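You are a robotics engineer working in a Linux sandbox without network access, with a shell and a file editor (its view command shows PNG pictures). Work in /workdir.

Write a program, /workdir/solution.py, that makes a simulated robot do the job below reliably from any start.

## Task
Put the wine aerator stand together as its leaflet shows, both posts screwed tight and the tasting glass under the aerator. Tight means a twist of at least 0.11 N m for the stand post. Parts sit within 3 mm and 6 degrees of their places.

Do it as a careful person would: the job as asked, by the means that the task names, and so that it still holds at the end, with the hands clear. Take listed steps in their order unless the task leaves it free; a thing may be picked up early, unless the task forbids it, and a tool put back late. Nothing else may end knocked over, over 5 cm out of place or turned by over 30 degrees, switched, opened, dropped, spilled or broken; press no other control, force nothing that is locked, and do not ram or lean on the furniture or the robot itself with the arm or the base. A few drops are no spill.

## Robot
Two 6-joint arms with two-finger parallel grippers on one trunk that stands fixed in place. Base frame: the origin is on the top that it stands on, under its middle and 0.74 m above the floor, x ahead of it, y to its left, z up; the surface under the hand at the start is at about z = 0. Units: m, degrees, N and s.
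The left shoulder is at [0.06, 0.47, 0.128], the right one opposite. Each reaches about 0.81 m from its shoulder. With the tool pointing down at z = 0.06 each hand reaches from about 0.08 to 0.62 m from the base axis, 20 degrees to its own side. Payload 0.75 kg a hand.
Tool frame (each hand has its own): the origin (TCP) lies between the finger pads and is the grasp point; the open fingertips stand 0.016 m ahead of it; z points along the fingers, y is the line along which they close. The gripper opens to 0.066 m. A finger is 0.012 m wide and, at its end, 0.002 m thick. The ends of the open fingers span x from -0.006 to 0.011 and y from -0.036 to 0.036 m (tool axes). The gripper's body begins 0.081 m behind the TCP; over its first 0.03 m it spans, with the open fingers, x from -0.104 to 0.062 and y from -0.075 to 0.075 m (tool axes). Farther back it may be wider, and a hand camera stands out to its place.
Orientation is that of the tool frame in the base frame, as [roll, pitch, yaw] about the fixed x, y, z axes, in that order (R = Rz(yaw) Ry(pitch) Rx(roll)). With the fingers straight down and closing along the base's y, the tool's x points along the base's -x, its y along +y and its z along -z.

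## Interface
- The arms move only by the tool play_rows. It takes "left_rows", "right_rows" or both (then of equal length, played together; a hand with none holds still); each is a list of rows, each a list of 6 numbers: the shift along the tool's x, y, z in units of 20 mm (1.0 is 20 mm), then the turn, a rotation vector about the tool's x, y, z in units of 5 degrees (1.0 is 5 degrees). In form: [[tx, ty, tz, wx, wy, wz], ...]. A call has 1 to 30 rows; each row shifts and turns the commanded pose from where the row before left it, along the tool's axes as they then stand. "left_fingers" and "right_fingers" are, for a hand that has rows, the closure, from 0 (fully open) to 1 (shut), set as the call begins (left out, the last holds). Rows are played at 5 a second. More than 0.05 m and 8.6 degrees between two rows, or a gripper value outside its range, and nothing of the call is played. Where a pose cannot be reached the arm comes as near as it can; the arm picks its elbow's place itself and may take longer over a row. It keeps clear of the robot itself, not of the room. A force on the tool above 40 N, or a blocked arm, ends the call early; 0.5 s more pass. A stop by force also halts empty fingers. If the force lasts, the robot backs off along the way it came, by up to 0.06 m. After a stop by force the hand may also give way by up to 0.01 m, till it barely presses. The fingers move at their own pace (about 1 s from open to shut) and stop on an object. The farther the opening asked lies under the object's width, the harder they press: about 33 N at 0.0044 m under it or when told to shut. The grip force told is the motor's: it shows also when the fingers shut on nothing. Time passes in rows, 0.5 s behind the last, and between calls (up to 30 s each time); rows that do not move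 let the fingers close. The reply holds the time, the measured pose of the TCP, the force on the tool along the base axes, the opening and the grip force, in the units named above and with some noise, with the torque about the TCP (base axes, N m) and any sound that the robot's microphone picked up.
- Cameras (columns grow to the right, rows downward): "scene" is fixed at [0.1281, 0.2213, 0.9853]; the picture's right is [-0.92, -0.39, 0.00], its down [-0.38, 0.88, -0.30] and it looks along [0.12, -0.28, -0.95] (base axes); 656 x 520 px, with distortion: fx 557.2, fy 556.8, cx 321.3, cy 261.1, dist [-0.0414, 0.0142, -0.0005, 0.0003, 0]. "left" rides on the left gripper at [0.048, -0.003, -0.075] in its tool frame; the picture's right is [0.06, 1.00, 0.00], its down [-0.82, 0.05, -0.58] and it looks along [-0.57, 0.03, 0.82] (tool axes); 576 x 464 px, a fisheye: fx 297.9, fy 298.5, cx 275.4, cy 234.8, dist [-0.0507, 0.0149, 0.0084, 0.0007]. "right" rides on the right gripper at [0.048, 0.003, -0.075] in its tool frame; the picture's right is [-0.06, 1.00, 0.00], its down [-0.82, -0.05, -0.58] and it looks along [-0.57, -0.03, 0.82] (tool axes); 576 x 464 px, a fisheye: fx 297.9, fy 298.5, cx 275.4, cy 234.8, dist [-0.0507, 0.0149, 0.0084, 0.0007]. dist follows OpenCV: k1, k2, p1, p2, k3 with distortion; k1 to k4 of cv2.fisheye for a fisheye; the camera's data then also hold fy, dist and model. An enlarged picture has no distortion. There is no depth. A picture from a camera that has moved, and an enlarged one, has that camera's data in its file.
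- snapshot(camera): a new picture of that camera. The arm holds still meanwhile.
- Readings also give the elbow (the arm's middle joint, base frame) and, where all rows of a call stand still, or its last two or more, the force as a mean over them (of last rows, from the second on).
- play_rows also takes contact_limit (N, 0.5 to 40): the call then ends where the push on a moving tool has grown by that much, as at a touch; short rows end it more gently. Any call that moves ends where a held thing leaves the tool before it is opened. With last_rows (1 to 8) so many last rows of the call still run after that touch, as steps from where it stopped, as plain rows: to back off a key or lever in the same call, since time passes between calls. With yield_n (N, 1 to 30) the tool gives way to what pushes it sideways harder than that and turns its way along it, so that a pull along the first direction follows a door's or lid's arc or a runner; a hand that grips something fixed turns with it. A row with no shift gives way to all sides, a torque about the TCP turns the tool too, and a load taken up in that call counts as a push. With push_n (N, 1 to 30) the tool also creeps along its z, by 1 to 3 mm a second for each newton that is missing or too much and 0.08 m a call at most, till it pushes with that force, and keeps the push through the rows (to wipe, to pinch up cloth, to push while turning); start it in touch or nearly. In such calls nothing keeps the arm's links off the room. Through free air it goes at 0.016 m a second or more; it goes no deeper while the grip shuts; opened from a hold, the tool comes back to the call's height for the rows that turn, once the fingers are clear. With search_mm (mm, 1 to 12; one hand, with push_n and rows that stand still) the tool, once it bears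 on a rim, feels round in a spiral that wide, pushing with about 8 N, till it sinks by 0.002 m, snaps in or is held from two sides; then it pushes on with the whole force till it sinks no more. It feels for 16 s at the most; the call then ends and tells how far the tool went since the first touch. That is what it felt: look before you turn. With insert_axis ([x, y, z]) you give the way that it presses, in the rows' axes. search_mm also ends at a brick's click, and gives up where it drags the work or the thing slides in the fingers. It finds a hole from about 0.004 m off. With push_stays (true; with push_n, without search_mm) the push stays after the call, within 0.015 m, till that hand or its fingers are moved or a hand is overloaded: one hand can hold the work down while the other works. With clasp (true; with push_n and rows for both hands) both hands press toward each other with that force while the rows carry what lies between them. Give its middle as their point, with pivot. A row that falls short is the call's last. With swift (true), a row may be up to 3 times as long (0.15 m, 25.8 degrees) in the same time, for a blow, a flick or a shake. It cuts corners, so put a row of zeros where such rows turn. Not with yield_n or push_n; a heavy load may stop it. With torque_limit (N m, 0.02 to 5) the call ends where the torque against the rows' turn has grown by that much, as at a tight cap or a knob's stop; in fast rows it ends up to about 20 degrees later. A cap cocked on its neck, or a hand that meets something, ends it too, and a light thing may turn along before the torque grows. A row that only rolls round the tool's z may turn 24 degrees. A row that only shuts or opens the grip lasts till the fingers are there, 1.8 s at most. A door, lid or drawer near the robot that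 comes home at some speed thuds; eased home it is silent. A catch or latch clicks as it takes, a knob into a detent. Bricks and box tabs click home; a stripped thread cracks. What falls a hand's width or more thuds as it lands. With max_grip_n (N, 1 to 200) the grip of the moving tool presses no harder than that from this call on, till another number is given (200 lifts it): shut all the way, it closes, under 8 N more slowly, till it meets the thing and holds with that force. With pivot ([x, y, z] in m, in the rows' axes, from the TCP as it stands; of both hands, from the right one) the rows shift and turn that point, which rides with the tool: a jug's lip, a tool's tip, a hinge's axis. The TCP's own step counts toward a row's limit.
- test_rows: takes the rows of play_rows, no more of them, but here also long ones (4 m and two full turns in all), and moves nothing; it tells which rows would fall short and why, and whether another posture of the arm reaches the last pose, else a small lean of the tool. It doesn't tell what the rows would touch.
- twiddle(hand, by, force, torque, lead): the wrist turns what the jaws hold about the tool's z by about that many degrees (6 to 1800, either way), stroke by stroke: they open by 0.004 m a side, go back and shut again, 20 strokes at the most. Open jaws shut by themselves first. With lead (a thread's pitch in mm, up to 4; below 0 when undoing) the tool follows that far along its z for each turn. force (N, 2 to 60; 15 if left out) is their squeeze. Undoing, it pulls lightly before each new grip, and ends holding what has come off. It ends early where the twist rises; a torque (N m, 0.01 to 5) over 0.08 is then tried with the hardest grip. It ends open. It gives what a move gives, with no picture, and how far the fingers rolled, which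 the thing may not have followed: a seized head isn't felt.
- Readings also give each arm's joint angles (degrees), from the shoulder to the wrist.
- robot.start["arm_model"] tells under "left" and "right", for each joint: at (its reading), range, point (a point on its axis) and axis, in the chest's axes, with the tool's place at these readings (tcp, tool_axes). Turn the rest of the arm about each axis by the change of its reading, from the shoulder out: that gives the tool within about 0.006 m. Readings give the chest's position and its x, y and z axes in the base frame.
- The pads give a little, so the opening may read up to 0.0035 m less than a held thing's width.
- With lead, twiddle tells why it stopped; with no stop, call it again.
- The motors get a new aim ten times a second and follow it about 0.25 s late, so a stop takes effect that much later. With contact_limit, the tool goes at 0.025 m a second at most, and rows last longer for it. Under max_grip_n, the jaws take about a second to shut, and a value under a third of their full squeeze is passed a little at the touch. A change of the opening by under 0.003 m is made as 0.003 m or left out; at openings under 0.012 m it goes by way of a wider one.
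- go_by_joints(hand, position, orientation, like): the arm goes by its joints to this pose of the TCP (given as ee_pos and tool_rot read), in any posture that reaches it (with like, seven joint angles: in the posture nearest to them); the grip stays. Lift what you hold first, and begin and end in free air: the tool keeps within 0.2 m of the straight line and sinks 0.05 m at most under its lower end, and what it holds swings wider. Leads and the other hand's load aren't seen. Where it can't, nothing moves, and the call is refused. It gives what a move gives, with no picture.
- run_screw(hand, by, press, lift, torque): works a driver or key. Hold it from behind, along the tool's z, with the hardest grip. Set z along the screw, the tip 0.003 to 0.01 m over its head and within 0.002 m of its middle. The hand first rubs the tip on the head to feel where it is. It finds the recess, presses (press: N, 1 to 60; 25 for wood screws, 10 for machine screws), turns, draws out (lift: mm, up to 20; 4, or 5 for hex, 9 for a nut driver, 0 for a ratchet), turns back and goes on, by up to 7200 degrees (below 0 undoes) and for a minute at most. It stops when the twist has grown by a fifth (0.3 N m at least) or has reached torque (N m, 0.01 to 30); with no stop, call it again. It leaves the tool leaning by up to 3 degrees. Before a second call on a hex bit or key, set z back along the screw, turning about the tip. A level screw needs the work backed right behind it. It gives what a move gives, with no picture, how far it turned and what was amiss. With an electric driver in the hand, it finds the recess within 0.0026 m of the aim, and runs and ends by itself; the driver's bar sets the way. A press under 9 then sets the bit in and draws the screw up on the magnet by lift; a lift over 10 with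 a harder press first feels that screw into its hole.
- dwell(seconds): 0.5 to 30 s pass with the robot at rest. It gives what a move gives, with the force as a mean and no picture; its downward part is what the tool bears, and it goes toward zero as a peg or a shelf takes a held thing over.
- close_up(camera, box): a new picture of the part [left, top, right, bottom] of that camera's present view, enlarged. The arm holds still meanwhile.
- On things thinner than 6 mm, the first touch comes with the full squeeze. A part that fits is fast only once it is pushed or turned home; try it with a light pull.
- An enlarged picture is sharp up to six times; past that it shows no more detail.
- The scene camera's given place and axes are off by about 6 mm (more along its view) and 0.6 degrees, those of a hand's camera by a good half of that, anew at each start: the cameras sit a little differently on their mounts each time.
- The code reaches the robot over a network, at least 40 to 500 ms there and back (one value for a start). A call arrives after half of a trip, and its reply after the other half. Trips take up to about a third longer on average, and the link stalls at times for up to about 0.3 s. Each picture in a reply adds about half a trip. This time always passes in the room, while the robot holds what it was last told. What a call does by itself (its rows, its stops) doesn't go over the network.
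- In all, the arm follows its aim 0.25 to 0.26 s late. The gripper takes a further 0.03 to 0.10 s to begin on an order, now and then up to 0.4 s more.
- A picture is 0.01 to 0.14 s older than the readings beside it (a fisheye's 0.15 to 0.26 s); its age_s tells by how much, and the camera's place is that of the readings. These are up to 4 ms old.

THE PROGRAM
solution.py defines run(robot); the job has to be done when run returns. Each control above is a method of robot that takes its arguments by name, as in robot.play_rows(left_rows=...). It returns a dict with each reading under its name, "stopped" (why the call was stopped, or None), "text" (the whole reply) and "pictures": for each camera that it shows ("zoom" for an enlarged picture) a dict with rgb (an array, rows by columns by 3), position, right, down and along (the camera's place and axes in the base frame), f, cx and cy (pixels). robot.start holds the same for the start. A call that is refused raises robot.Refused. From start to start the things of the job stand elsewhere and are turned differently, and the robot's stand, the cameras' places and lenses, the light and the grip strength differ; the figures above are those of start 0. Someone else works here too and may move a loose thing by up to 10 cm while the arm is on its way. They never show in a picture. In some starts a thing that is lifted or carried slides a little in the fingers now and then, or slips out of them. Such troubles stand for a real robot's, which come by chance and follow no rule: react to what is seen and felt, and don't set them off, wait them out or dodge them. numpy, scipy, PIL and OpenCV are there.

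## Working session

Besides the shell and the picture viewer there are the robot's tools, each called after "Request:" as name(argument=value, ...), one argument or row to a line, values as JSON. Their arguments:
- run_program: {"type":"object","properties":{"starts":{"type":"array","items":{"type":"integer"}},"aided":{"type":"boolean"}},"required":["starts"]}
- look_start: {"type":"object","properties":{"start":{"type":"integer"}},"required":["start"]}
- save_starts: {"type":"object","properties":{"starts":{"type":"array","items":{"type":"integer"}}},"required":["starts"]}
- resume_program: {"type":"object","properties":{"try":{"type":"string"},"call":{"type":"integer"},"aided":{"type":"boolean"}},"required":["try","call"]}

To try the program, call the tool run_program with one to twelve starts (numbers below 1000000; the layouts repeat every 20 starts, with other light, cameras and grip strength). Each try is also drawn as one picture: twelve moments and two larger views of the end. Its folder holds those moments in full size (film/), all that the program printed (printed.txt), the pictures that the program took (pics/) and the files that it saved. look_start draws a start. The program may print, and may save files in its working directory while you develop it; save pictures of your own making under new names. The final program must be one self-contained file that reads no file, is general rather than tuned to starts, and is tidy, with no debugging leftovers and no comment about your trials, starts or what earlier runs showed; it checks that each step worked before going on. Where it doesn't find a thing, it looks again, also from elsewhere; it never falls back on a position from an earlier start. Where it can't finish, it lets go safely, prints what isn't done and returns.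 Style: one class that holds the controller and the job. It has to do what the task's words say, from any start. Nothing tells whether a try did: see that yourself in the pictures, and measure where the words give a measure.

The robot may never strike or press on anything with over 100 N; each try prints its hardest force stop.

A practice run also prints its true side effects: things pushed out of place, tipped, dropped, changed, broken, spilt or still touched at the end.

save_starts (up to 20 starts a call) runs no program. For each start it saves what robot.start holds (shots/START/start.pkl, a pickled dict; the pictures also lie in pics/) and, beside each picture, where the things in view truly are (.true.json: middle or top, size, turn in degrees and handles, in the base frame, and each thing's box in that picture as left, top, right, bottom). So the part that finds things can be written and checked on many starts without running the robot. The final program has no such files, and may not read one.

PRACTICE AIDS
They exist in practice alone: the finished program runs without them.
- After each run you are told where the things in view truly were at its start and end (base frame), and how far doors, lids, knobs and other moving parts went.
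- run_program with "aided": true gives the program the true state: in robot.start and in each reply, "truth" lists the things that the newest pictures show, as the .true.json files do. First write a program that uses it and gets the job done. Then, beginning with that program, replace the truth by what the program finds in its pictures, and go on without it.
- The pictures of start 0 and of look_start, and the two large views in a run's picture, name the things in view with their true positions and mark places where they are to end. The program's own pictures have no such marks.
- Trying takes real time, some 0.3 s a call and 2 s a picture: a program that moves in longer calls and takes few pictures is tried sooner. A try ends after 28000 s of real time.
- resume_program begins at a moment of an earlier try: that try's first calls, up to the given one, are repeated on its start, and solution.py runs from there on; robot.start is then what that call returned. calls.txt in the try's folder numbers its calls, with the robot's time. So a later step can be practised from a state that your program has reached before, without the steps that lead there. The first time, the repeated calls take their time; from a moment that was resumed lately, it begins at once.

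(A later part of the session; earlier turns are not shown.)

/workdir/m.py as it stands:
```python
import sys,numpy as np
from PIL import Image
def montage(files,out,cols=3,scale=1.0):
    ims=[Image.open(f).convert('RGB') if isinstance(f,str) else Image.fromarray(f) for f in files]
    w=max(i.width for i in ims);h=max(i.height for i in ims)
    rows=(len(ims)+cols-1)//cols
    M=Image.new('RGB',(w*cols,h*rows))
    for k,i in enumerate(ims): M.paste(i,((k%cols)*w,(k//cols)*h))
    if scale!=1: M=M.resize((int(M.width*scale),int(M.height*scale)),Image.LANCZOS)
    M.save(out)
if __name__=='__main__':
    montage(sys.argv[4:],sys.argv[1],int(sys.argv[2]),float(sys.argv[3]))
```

```bash
cd /workdir; cat runs/004_start3/printed.txt; ls runs/004_start3/pics | head -20; head -5 runs/004_start3/calls.txt
```

```text
right t 2.5 err mm [ 1.8  0.1 -0.6] deg [ 0.2 -0.  -0.2] [5.5, 3.6, 2.3] [0.02, -0.11, -0.07] [] None 1.3
time: 2.5
left_ee_pos: [0.3358, 0.1066, 0.2202]
left_tool_rot: [179.0, -0.8, 179.6]
left_ft_force: [2.1, -2.9, 1.6]
left_ft_torque: [0.11, 0.05, 0.0]
left_finger_gap: 0.066
left_finger_force: 0.0
left_joint angles: [52.8, 20.9, 0.0, 62.9, 0.1, 97.6, 52.4]
left_elbow: [0.1582, 0.3408, 0.3869]
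right_ee_pos: [0.3018, -0.3499, 0.2794]
right_tool_rot: [179.8, 0.0, 179.8]
right_ft_force: [5.5, 3.6, 2.3]
right_ft_torque: [0.02, -0.11, -0.07]
right_finger_gap: 0.066
right_finger_force: 0.0
right_joint angles: [26.3, -16.2, 0.0, 97.3, 0.2, 98.9, 26.4]
right_elbow: [0.0359, -0.4818, 0.4331]
right joints allow a turn about the tool's z of: [150.0, -200.0]
chest position: [-0.0001, -0.0001, 0.128]
chest axes: [[1.0, 0.0, 0.0], [0.0, 1.0, 0.0], [0.0, 0.0, 1.0]]
dict_keys(['stopped', 'text', 'time', 'left_ee_pos', 'left_tool_rot', 'left_ft_force', 'left_ft_torque', 'left_finger_gap', 'left_finger_force', 'left_joint angles', 'left_elbow', 'right_ee_pos', 'right_tool_rot', 'right_ft_force', 'right_ft_torque', 'right_finger_gap', 'right_finger_force', 'right_joint angles', 'right_elbow', "right joints allow a turn about the tool's z of", 'chest position', 'chest axes', 'pictures'])
left t 4.5 err mm [ 0.2 -0.7 -3.8] deg [ 0.7  0.2 -0.3] [-2.7, 6.6, -2.6] [0.06, 0.09, -0.1] [] None 1.0
time: 6.3
left_ee_pos: [0.3008, -0.0021, 0.2213]
left_tool_rot: [-179.7, 0.3, 179.7]
left_ft_force: [1.7, -3.2, 3.2]
left_mean force: [1.85, -3.12, 2.68]
left_ft_torque: [0.05, 0.11, -0.08]
left_finger_gap: 0.066
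left_finger_force: 0.1
left_joint angles: [63.0, 45.9, 0.0, 19.1, -0.1, 114.7, 62.6]
left_elbow: [0.1771, 0.241, 0.2941]
right_ee_pos: [0.3014, -0.3504, 0.2793]
right_tool_rot: [179.9, -0.1, 179.8]
right_ft_force: [3.5, 3.7, 2.9]
right_mean force: [4.35, 3.33, 3.05]
right_ft_torque: [-0.03, -0.1, -0.12]
right_finger_gap: 0.066
right_finger_force: 0.1
right_joint angles: [26.3, -16.3, 0.0, 97.4, 0.2, 98.9, 26.4]
right_elbow: [0.0359, -0.4818, 0.4331]
chest position: [-0.0001, -0.0001, 0.128]
chest axes: [[1.0, 0.0, 0.0], [0.0, 1.0, 0.0], [0.0, 0.0, 1.0]]
taken dict_keys(['stopped', 'text', 'taken', 'pictures'])
[0, 0, 0]
left t 7.9 err mm [ 0.8 -2.1  1. ] deg [-0.2 -0.3 -0.3] [1.2, -2.0, 2.1] [0.05, 0.06, -0.08] [] None 0.6
    [0.3008, -0.0021, 0.221] [63.0, 45.9, 0.0, 19.1, -0.1, 114.7, 62.6]
[0.002, 0, 0]
left t 8.9 err mm [-1.3 -2.   1.1] deg [-0.1 -0.2 -0.3] [-2.8, 5.7, -1.9] [-0.12, -0.07, 0.0] [] None 0.5
    [0.3007, -0.002, 0.2211] [63.0, 46.5, 0.0, 18.0, -0.1, 115.4, 62.6]
[0.002, 0, 0]
left t 10.0 err mm [-1.8 -1.5  1.2] deg [-0.  -0.1 -0.1] [-4.3, 6.1, -1.3] [-0.07, 0.03, 0.07] [] None 0.5
    [0.3022, -0.0015, 0.2212] [62.8, 47.4, 0.0, 16.1, -0.1, 116.4, 62.6]
[0.002, 0, 0]
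left t 11.1 err mm [-1.7 -1.3  1.3] deg [-0.2 -0.3 -0.1] [0.6, -2.5, 1.3] [0.1, 0.05, 0.04] [] None 0.5
    [0.3043, -0.0013, 0.2213] [62.6, 47.5, 0.0, 15.8, -0.1, 116.3, 62.5]
[0.002, 0, 0]
left t 12.2 err mm [-2.1 -0.7  0.4] deg [-0.2 -0.2 -0.1] [1.4, -2.6, 1.7] [0.1, 0.12, 0.07] [] None 0.5
    [0.3059, -0.0007, 0.2204] [62.5, 47.6, 0.0, 15.9, -0.1, 116.3, 62.3]
[0.002, 0, 0]
left t 13.2 err mm [-4.  -0.7  0.2] deg [-0.1 -0.2 -0.1] [1.2, -2.9, 1.7] [0.09, 0.05, 0.08] [] None 0.7
    [0.306, -0.0007, 0.2202] [62.5, 47.6, 0.0, 15.9, -0.1, 116.2, 62.3]
[-0.002, 0, 0]
left t 14.3 err mm [ -2.1  -0.2 -12.1] deg [ 1.2   0.5  -0.01] [4.0, -8.0, -0.2] [0.06, 0.08, 0.04] [] None 0.5
    [0.3059, -0.0002, 0.2079] [62.5, 46.6, 0.0, 20.6, -0.1, 114.2, 62.3]
[-0.002, 0, 0]
left t 15.4 err mm [ -0.1  -0.4 -10.6] deg [ 0.9  0.3 -0. ] [4.4, -10.9, 1.8] [0.03, 0.08, -0.08] [] None 0.5
    [0.3059, -0.0004, 0.2094] [62.4, 46.0, 0.0, 21.3, -0.1, 113.7, 62.3]
[-0.002, 0, 0]
left t 16.6 err mm [ 0.4  0.7 -8.8] deg [ 0.8  0.2 -0.1] [7.6, -13.8, 4.5] [0.1, 0.07, -0.07] [] None 0.5
    [0.3044, 0.0007, 0.2112] [62.6, 44.8, 0.0, 23.4, -0.1, 112.7, 62.4]
[-0.002, 0, 0]
left t 17.6 err mm [ 0.6  0.4 -9.2] deg [ 0.8  0.2 -0.1] [8.6, -14.3, 4.1] [0.08, 0.09, -0.1] [] None 0.5
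    [0.3026, 0.0004, 0.2108] [62.7, 44.3, 0.0, 24.4, -0.1, 112.1, 62.5]
[-0.002, 0, 0]
left t 18.8 err mm [-0.4  0.4 -9.1] deg [ 0.8  0.3 -0.1] [8.6, -15.5, 5.4] [0.08, 0.06, -0.13] [] None 0.8
    [0.2996, 0.0004, 0.2109] [63.0, 43.4, 0.0, 26.1, -0.1, 111.4, 62.8]
[0, 0, -0.002]
left t 20.0 err mm [-0.5  0.1 -9. ] deg [ 0.8  0.2 -0.1] [8.0, -14.7, 5.1] [0.07, 0.1, -0.08] [] None 0.5
    [0.2995, 0.0001, 0.209] [63.0, 42.9, 0.0, 27.3, -0.1, 110.6, 62.8]
[0, 0, -0.002]
left t 21.1 err mm [ -0.3  -0.1 -10.1] deg [ 0.8  0.3 -0.1] [8.2, -16.6, 5.0] [0.08, 0.1, -0.09] [] None 0.5
    [0.2997, -0.0001, 0.2059] [63.0, 42.5, 0.0, 28.7, -0.1, 109.7, 62.8]
[0, 0, -0.002]
left t 22.2 err mm [-0.4 -0.1 -9.6] deg [ 0.8  0.2 -0.1] [7.7, -16.2, 4.8] [0.08, 0.09, -0.07] [] None 0.5
    [0.2996, -0.0001, 0.2044] [63.0, 42.1, 0.0, 29.7, -0.1, 109.0, 62.8]
[0, 0, -0.002]
left t 23.2 err mm [-0.4  0.  -9.4] deg [ 0.8  0.2 -0.1] [9.4, -16.8, 6.1] [0.09, 0.08, -0.07] [] None 0.5
    [0.2996, 0.0, 0.2026] [63.0, 41.7, 0.0, 30.9, -0.1, 108.2, 62.8]
[0, 0, 0.002]
left t 24.2 err mm [ -1.1   1.1 -11.1] deg [ 1.1  0.4 -0.1] [-0.7, 1.7, -3.9] [-0.09, -0.02, -0.07] [] None 0.7
    [0.2989, 0.0011, 0.2029] [63.0, 41.8, 0.0, 30.6, -0.1, 108.8, 62.8]
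[0, 0, 0.002]
left t 25.5 err mm [ -1.3   1.8 -10.5] deg [ 1.1  0.4 -0.2] [-1.7, 2.8, -5.3] [-0.11, 0.01, -0.07] [] None 0.5
    [0.2987, 0.0018, 0.2055] [63.1, 41.9, 0.0, 30.0, -0.1, 109.3, 62.8]
[0, 0, 0.002]
left t 26.5 err mm [-1.5  1.8 -8.7] deg [ 0.9  0.3 -0.2] [-1.5, 4.3, -4.8] [-0.08, -0.02, -0.08] [] None 0.5
    [0.2985, 0.0018, 0.2093] [63.1, 42.0, 0.0, 29.0, -0.1, 110.0, 62.8]
[0, 0, 0.002]
left t 27.6 err mm [-1.5  1.8 -5.6] deg [ 0.5  0.1 -0.2] [-4.5, 8.5, -4.7] [-0.14, -0.06, -0.08] [] None 0.5
    [0.2985, 0.0018, 0.2144] [63.1, 42.2, 0.0, 27.5, -0.1, 110.8, 62.8]
[0, 0, 0.002]
left t 28.7 err mm [-1.8  2.2 -2. ] deg [ 0.2 -0.1 -0.2] [-5.9, 10.9, -4.8] [-0.11, -0.01, -0.08] [] None 0.5
    [0.2982, 0.0022, 0.22] [63.1, 42.6, 0.0, 25.7, -0.1, 111.9, 62.8]
left t 30.6 err mm [-3.   0.8 -1.8] deg [ 0.2 -0.1 -0.1] [3.9, -8.6, 2.5] [0.07, 0.05, 0.04] [] None 1.0
1.02 times; it has an f, cx and cy of its own {'position': array([ 0.2693, -0.0024,  0.1926]), 'right': array([-0.0595,  0.9983,  0.0041]), 'down': array([0.8168, 0.0464, 0.5752]), 'along': array([ 0.574 ,  0.0375, -0.818 ]), 'f': 303.4, 'cx': 288.8, 'cy': 453.9, 'age_s': 0.195} (576, 576, 3)
{'stopped': None, 'text': 'left hand would fall short: row 3, 4, 5, 6, 7, 8, 9, 10, 11, 12, 13 (row 3: the arm is stretched; short by 0.012 m and 0.0 degrees; no clear posture reaches the last pose from here)', 'left hand would fall short': 'row 3, 4, 5, 6, 7, 8, 9, 10, 11, 12, 13 (row 3: the arm is stretched; short by 0.012 m and 0.0 degrees; no clear posture reaches the last pose from here)', 'pictures': {}}
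000_left.json
000_left.png
000_right.json
000_right.png
000_scene.json
000_scene.png
005_left.json
005_left.png
031_zoom.json
031_zoom.png
1 2.5 s play_rows
2 4.5 s play_rows
3 6.3 s dwell
4 6.7 s snapshot
5 7.9 s play_rows
```

```bash
cd /workdir; python3 m.py v/a.png 2 1.5 runs/004_start3/pics/005_left.png runs/004_start3/pics/031_zoom.png
```

```text
(no output)
```

View /workdir/v/a.png

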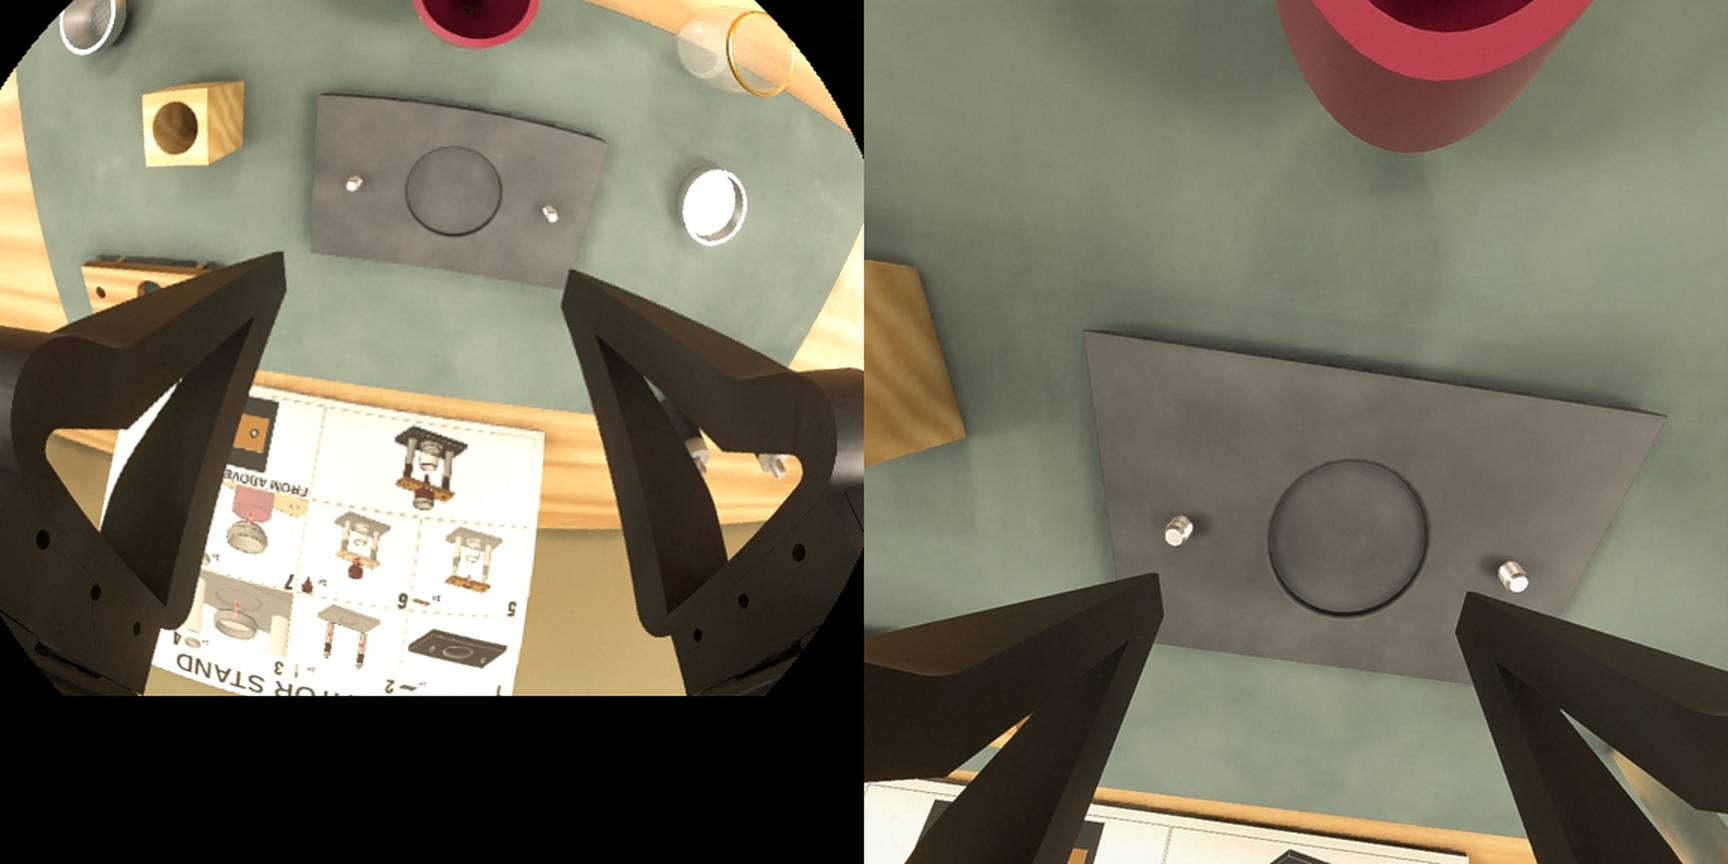

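View /workdir/runs/004_start3/film.png

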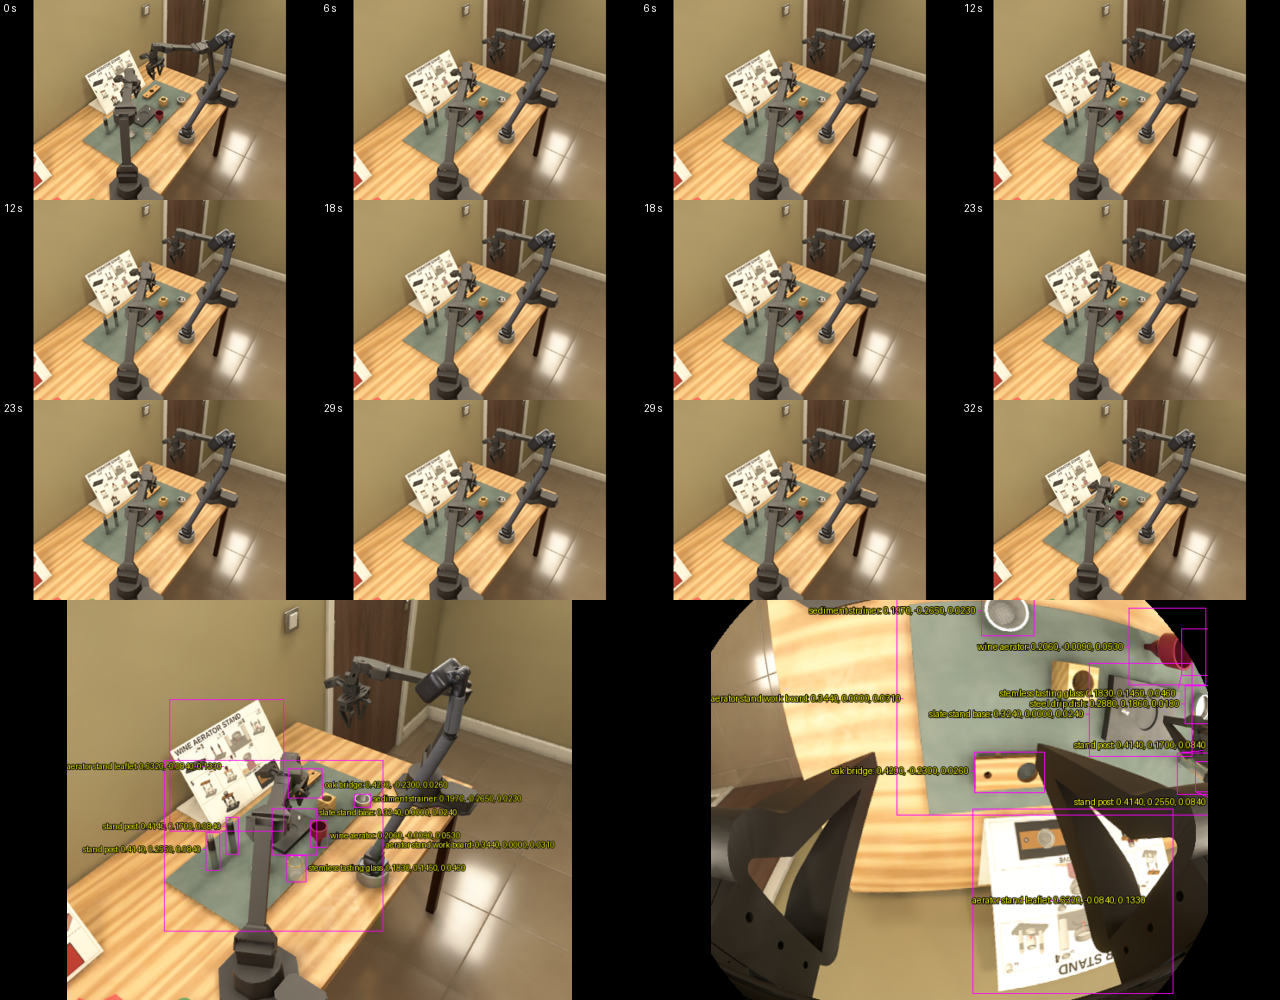

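```bash
cd /workdir; df -h . | tail -1; mkdir -p dev; cat > dev/base.py <<'E'
import numpy as np, pickle, time, cv2
from scipy.spatial.transform import Rotation as Rot
def pose(r,h):
    T=np.eye(4);T[:3,:3]=Rot.from_euler('xyz',r[h+'_tool_rot'],degrees=True).as_matrix();T[:3,3]=r[h+'_ee_pos'];return T
def mk(p,yaw=0,tilt=0,roll=0):
    """tool down, turned about its z by roll, leaned forward by tilt, then yawed"""
    T=np.eye(4);T[:3,:3]=Rot.from_euler('ZYZ',[yaw,-tilt,roll],degrees=True).as_matrix()@np.diag([-1,1,-1.]);T[:3,3]=p;return T
def rows(A,B,step=0.025,ang=7):
    d=B[:3,3]-A[:3,3]; w=Rot.from_matrix(A[:3,:3].T@B[:3,:3]).as_rotvec()
    n=int(max(1,np.ceil(np.linalg.norm(d)/step),np.ceil(np.degrees(np.linalg.norm(w))/ang)))
    out=[];R=A[:3,:3]
    for i in range(n):
        out.append([float(x) for x in list(R.T@d/n/0.02)+list(np.degrees(w)/n/5)]); R=R@Rot.from_rotvec(w/n).as_matrix()
    return out
class Logged:
    def __init__(s,robot):
        s.r=robot;s.start=robot.start;s.Refused=robot.Refused;s.log=[];s.note=None;s.add('start',{},robot.start)
    def add(s,n,k,r):
        r=dict(r)
        r['pictures']={c:dict(p,rgb=cv2.imencode('.png',p['rgb'])[1]) for c,p in r.get('pictures',{}).items()}
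        with open('log.pkl','ab') as f: pickle.dump((n,k,r,s.note),f)
    def __getattr__(s,n):
        def f(**k):
            r=getattr(s.r,n)(**k); s.add(n,k,r); return r
        return f
def load(path):
    out=[]
    with open(path,'rb') as f:
        while True:
            try: e=pickle.load(f)
            except EOFError: break
            for p in e[2]['pictures'].values(): p['rgb']=cv2.imdecode(p['rgb'],1)
            out.append(e)
    return out
E
cat dev/base.py > solution.py; cat >> solution.py <<'E'
def run(robot):
    robot=Logged(robot)
    r=robot.start
    cmd={h:pose(r,h) for h in('left','right')}
    def go(h,T,snap=True,**k):
        rr=rows(cmd[h],T)
        t=robot.test_rows(**{h+'_rows':rr})
        if 'fall short' in t['text']: print(h,T[:3,3],t['text']); return
        cmd[h]=T; robot.note=(h,T)
        r=robot.play_rows(**{h+'_rows':(rr+[[0]*6]*3)[:30]},**k)
        if snap: robot.snapshot(camera=h)
        return r
    go('right',mk([0.25,-0.45,0.3]),False)
    for h,s in (('left',1),('right',-1)):
        for p,yaw,tilt,roll in [((.3,.2,.26),0,0,0),((.3,.1,.24),0,0,0),((.3,.05,.2),0,0,0),((.25,.1,.2),-40,0,0),((.25,.1,.2),40,0,0),((.22,.2,.22),0,-15,0),((.22,.3,.3),-90,0,0),
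            ((.3,.1,.22),0,20,0),((.3,.0,.22),-60,20,0),((.3,.0,.22),-60,20,60),((.3,.0,.2),-60,30,120),((.3,.0,.2),-60,30,180),((.3,.1,.22),-60,10,180),((.3,.1,.22),-60,10,90),((.3,.1,.22),0,0,0),((.32,.0,.14),0,15,0),((.32,.02,.14),0,0,0),((.3,.1,.24),0,0,0),((.25,.3,.25),0,0,0)]:
            go(h,mk([p[0],p[1]*s,p[2]],yaw*s,tilt,roll*s))
        go(h,mk([0.25,0.45*s,0.3]),False)
E
```

```text
/dev/vda        252G  1.5G   80G   2% /
```

Request:
run_program(
  starts=[3,7,13],
)

```text
start 3: the program ran to its end; ended at 155 s after 116 calls; force stops 0; side effects: none; picture: runs/005_start3/film.png
truly, at the start (base frame, m): steel drip dish middle [0.288, 0.186, 0.018], turned 96.0 degrees; stemless tasting glass middle [0.183, 0.145, 0.046], turned 70.0 degrees; oak bridge middle [0.429, -0.23, 0.026], turned -90.0 degrees; wine aerator middle [0.206, -0.009, 0.053], turned -123.0 degrees; sediment strainer middle [0.197, -0.265, 0.023], turned -153.0 degrees; stand post middle [0.414, 0.17, 0.084], turned -90.0 degrees; stand post middle [0.414, 0.255, 0.084], turned -90.0 degrees; slate stand base middle [0.324, 0.0, 0.024], turned -90.0 degrees; aerator stand work board middle [0.344, 0.0, 0.031], turned -90.0 degrees; aerator stand leaflet middle [0.632, -0.084, 0.133], turned -92.0 degrees
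truly, at the end (base frame, m): steel drip dish middle [0.288, 0.186, 0.018], turned 96.0 degrees; stemless tasting glass middle [0.183, 0.145, 0.046], turned 70.0 degrees; oak bridge middle [0.429, -0.23, 0.026], turned -90.0 degrees; wine aerator middle [0.206, -0.009, 0.053], turned -123.0 degrees; sediment strainer middle [0.197, -0.265, 0.023], turned -153.0 degrees; stand post middle [0.414, 0.17, 0.084], turned -90.0 degrees; stand post middle [0.414, 0.255, 0.084], turned -90.0 degrees; sealed tea tin middle [0.154, 0.645, 0.011], turned -90.0 degrees; chocolate carton middle [0.034, 0.645, 0.01], turned -90.0 degrees
left [0.3 0.  0.2] left hand would fall short: row 9 (row 9: joint 6 at its end (1 is at the shoulder); short by 0.001 m and 6.0 degrees; another posture of the arm reaches the last pose)
right [ 0.3 -0.   0.2] right hand would fall short: row 9 (row 9: joint 6 at its end (1 is at the shoulder); short by 0.001 m and 6.0 degrees; another posture of the arm reaches the last pose)

start 7: the program ran to its end; ended at 126 s after 116 calls; force stops 0; side effects: none; picture: runs/005_start7/film.png
truly, at the start (base frame, m): steel drip dish middle [0.274, 0.17, 0.018], turned -90.0 degrees; stemless tasting glass middle [0.267, 0.276, 0.046], turned -79.0 degrees; oak bridge middle [0.429, -0.23, 0.026], turned -90.0 degrees; wine aerator middle [0.207, -0.256, 0.053], turned -157.0 degrees; sediment strainer middle [0.24, -0.356, 0.023], turned -116.0 degrees; stand post middle [0.414, 0.17, 0.084], turned -90.0 degrees; stand post middle [0.414, 0.255, 0.084], turned -90.0 degrees; slate stand base middle [0.324, 0.0, 0.024], turned -90.0 degrees; aerator stand work board middle [0.344, 0.0, 0.031], turned -90.0 degrees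; aerator stand leaflet middle [0.629, 0.0, 0.133], turned -90.0 degrees
truly, at the end (base frame, m): steel drip dish middle [0.274, 0.17, 0.018], turned -90.0 degrees; stemless tasting glass middle [0.267, 0.276, 0.046], turned -79.0 degrees; oak bridge middle [0.429, -0.23, 0.026], turned -90.0 degrees; wine aerator middle [0.207, -0.256, 0.053], turned -157.0 degrees; sediment strainer middle [0.24, -0.356, 0.023], turned -116.0 degrees; stand post middle [0.414, 0.17, 0.084], turned -90.0 degrees; stand post middle [0.414, 0.255, 0.084], turned -90.0 degrees; sealed tea tin middle [0.154, 0.645, 0.011], turned -90.0 degrees; chocolate carton middle [0.034, 0.645, 0.01], turned -90.0 degrees
left [0.3 0.  0.2] left hand would fall short: row 9 (row 9: joint 6 at its end (1 is at the shoulder); short by 0.001 m and 6.0 degrees; another posture of the arm reaches the last pose)
right [ 0.3 -0.   0.2] right hand would fall short: row 9 (row 9: joint 6 at its end (1 is at the shoulder); short by 0.001 m and 6.0 degrees; another posture of the arm reaches the last pose)

start 13: the program ran to its end; ended at 129 s after 116 calls; force stops 0; side effects: none; picture: runs/005_start13/film.png
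truly, at the start (base frame, m): steel drip dish middle [0.185, 0.13, 0.018], turned -34.0 degrees; stemless tasting glass middle [0.279, 0.153, 0.046], turned 103.0 degrees; oak bridge middle [0.429, -0.23, 0.026], turned -90.0 degrees; wine aerator middle [0.207, -0.034, 0.053], turned -169.0 degrees; sediment strainer middle [0.265, -0.336, 0.023], turned 93.0 degrees; stand post middle [0.414, 0.17, 0.084], turned -90.0 degrees; stand post middle [0.414, 0.255, 0.084], turned -90.0 degrees; slate stand base middle [0.324, 0.0, 0.024], turned -90.0 degrees; aerator stand work board middle [0.344, 0.0, 0.031], turned -90.0 degrees; aerator stand leaflet middle [0.628, -0.007, 0.133], turned -91.0 degrees
truly, at the end (base frame, m): steel drip dish middle [0.185, 0.13, 0.018], turned -34.0 degrees; stemless tasting glass middle [0.279, 0.153, 0.046], turned 103.0 degrees; oak bridge middle [0.429, -0.23, 0.026], turned -90.0 degrees; wine aerator middle [0.207, -0.034, 0.053], turned -169.0 degrees; sediment strainer middle [0.265, -0.336, 0.023], turned 93.0 degrees; stand post middle [0.414, 0.17, 0.084], turned -90.0 degrees; stand post middle [0.414, 0.255, 0.084], turned -90.0 degrees; sealed tea tin middle [0.154, 0.645, 0.011], turned -90.0 degrees; chocolate carton middle [0.034, 0.645, 0.01], turned -90.0 degrees
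left [0.3 0.  0.2] left hand would fall short: row 9 (row 9: joint 6 at its end (1 is at the shoulder); short by 0.001 m and 6.0 degrees; another posture of the arm reaches the last pose)
right [ 0.3 -0.   0.2] right hand would fall short: row 9 (row 9: joint 6 at its end (1 is at the shoulder); short by 0.001 m and 6.0 degrees; another posture of the arm reaches the last pose)
```

```bash
cd /workdir; ls runs/005_start7; cat > dev/t1.py <<'E'
import sys; sys.path.insert(0,'/workdir/dev'); sys.path.insert(0,'/workdir')
from base import *
from m import montage
L=load('runs/005_start7/log.pkl')
ims=[e[2]['pictures'][e[1]['camera']]['rgb'] for e in L if e[0]=='snapshot']
montage(ims[:18],'v/a.png',6,0.55)
E
python3 dev/t1.py
```

```text
calls.txt
film
film.png
log.pkl
pics
printed.txt
solution.py
```

View /workdir/v/a.png

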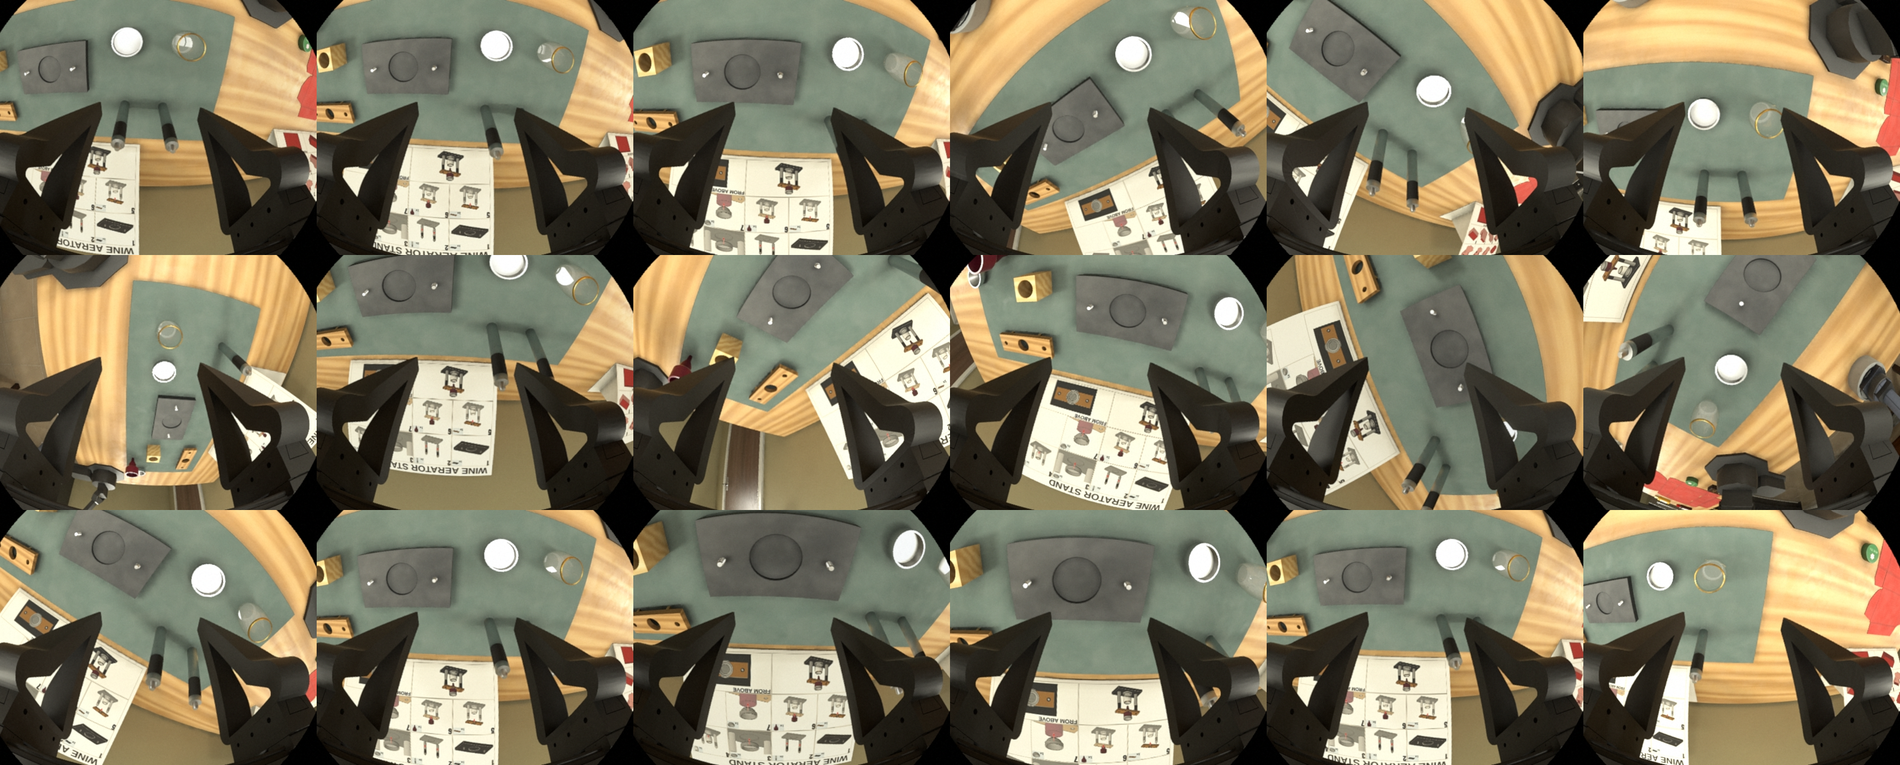

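```bash
cd /workdir; cat > dev/vis.py <<'E'
import numpy as np, cv2
from scipy.spatial.transform import Rotation as Rot
from scipy.optimize import least_squares
def se3(x):
    T=np.eye(4);T[:3,:3]=Rot.from_rotvec(x[3:6]).as_matrix();T[:3,3]=x[:3];return T
def inv(T):
    I=np.eye(4);I[:3,:3]=T[:3,:3].T;I[:3,3]=-T[:3,:3].T@T[:3,3];return I
def ap(T,P): return np.asarray(P)@T[:3,:3].T+T[:3,3]
def log6(T): return np.r_[T[:3,3],Rot.from_matrix(T[:3,:3]).as_rotvec()]
class View:
    def __init__(s,p):
        s.rgb=p['rgb'];s.f=np.array([p['f'],p.get('fy',p['f'])]);s.c=np.array([p['cx'],p['cy']])
        s.model=p.get('model');s.k=np.array(p.get('dist',[0]*5),float)
        s.T=np.eye(4);s.T[:3,:3]=Rot.from_matrix(np.c_[p['right'],p['down'],p['along']]).as_matrix();s.T[:3,3]=p['position']
        s.lg=np.log(s.rgb.astype(np.float32)+8)
        s.h,s.w=s.rgb.shape[:2]
    def px(s,P):
        x,y,z=P[...,0],P[...,1],P[...,2]
        if s.model=='fisheye':
            r=np.hypot(x,y)+1e-12;t=np.arctan2(r,z);t2=np.minimum(t*t,2.0);k=s.k
            g=t*(1+t2*(k[0]+t2*(k[1]+t2*(k[2]+t2*k[3]))))/r
            return np.stack([x*g,y*g],-1)*s.f+s.c
        z=np.maximum(z,1e-3);x=x/z;y=y/z
        if s.model=='radial':
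            k=s.k;r2=np.minimum(x*x+y*y,1.5);g=1+r2*(k[0]+r2*(k[1]+r2*k[4]))
            x,y=x*g+2*k[2]*x*y+k[3]*(r2+2*x*x),y*g+k[2]*(r2+2*y*y)+2*k[3]*x*y
        return np.stack([x,y],-1)*s.f+s.c
    def rays(s,uv):
        q=(np.asarray(uv,float)-s.c)/s.f
        if s.model=='fisheye':
            d=np.linalg.norm(q,axis=-1)+1e-12;t=d.copy();k=s.k
            for _ in range(8):
                t2=t*t;t=d/(1+t2*(k[0]+t2*(k[1]+t2*(k[2]+t2*k[3]))))
            return np.concatenate([q*(np.sin(t)/d)[...,None],np.cos(t)[...,None]],-1)
        p=np.concatenate([q,np.ones(q.shape[:-1]+(1,))],-1)
        if s.model=='radial':
            for _ in range(6): p[...,:2]+=q-(s.px(p)-s.c)/s.f
        return p/np.linalg.norm(p,axis=-1,keepdims=True)
    def sample(s,img,uv):
        sh=uv.shape[:-1];m=uv.reshape(-1,uv.shape[-2] if uv.ndim>2 else 1,2).astype(np.float32)
        o=cv2.remap(img,m[...,0],m[...,1],cv2.INTER_LINEAR,borderMode=cv2.BORDER_REPLICATE)
        return o.reshape(sh+img.shape[2:])
    def plane(s,uv,z,T=None):
        T=s.T if T is None else T
        d=s.rays(uv)@T[:3,:3].T
        return T[:3,3]+d*((z-T[2,3])/d[...,2])[...,None]
def draw(v,pts,im=None,col=(255,0,0),sc=2,rad=1):
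    if im is None: im=cv2.resize(v.rgb,None,fx=sc,fy=sc,interpolation=cv2.INTER_CUBIC)
    for p in np.reshape(pts,(-1,2)):
        if np.all(np.abs(p)<5000): cv2.circle(im,(int(round(((p[0]+.5)*sc-.5)*16)),int(round(((p[1]+.5)*sc-.5)*16))),int(rad*16),col,-1,cv2.LINE_AA,4)
    return im
E
cat > dev/t2.py <<'E'
import sys; sys.path.insert(0,'/workdir/dev'); sys.path.insert(0,'/workdir')
from base import *
from vis import *
from m import montage
ims=[]
for s in (0,5,14,9):
    d=pickle.load(open(f'shots/{s}/start.pkl','rb'))
    v=View(d['pictures']['right'])
    lg=cv2.GaussianBlur(v.lg,(0,0),0.8)
    a=lg[...,0]-lg[...,1];b=lg[...,2]-lg[...,1]
    ims+= [v.rgb]+[cv2.applyColorMap(np.clip((x+.4)*255,0,255).astype(np.uint8),cv2.COLORMAP_TURBO)[...,::-1].copy() for x in (a,-b)]
montage(ims,'v/a.png',3,0.8)
E
python3 dev/t2.py
```

```text
(no output)
```

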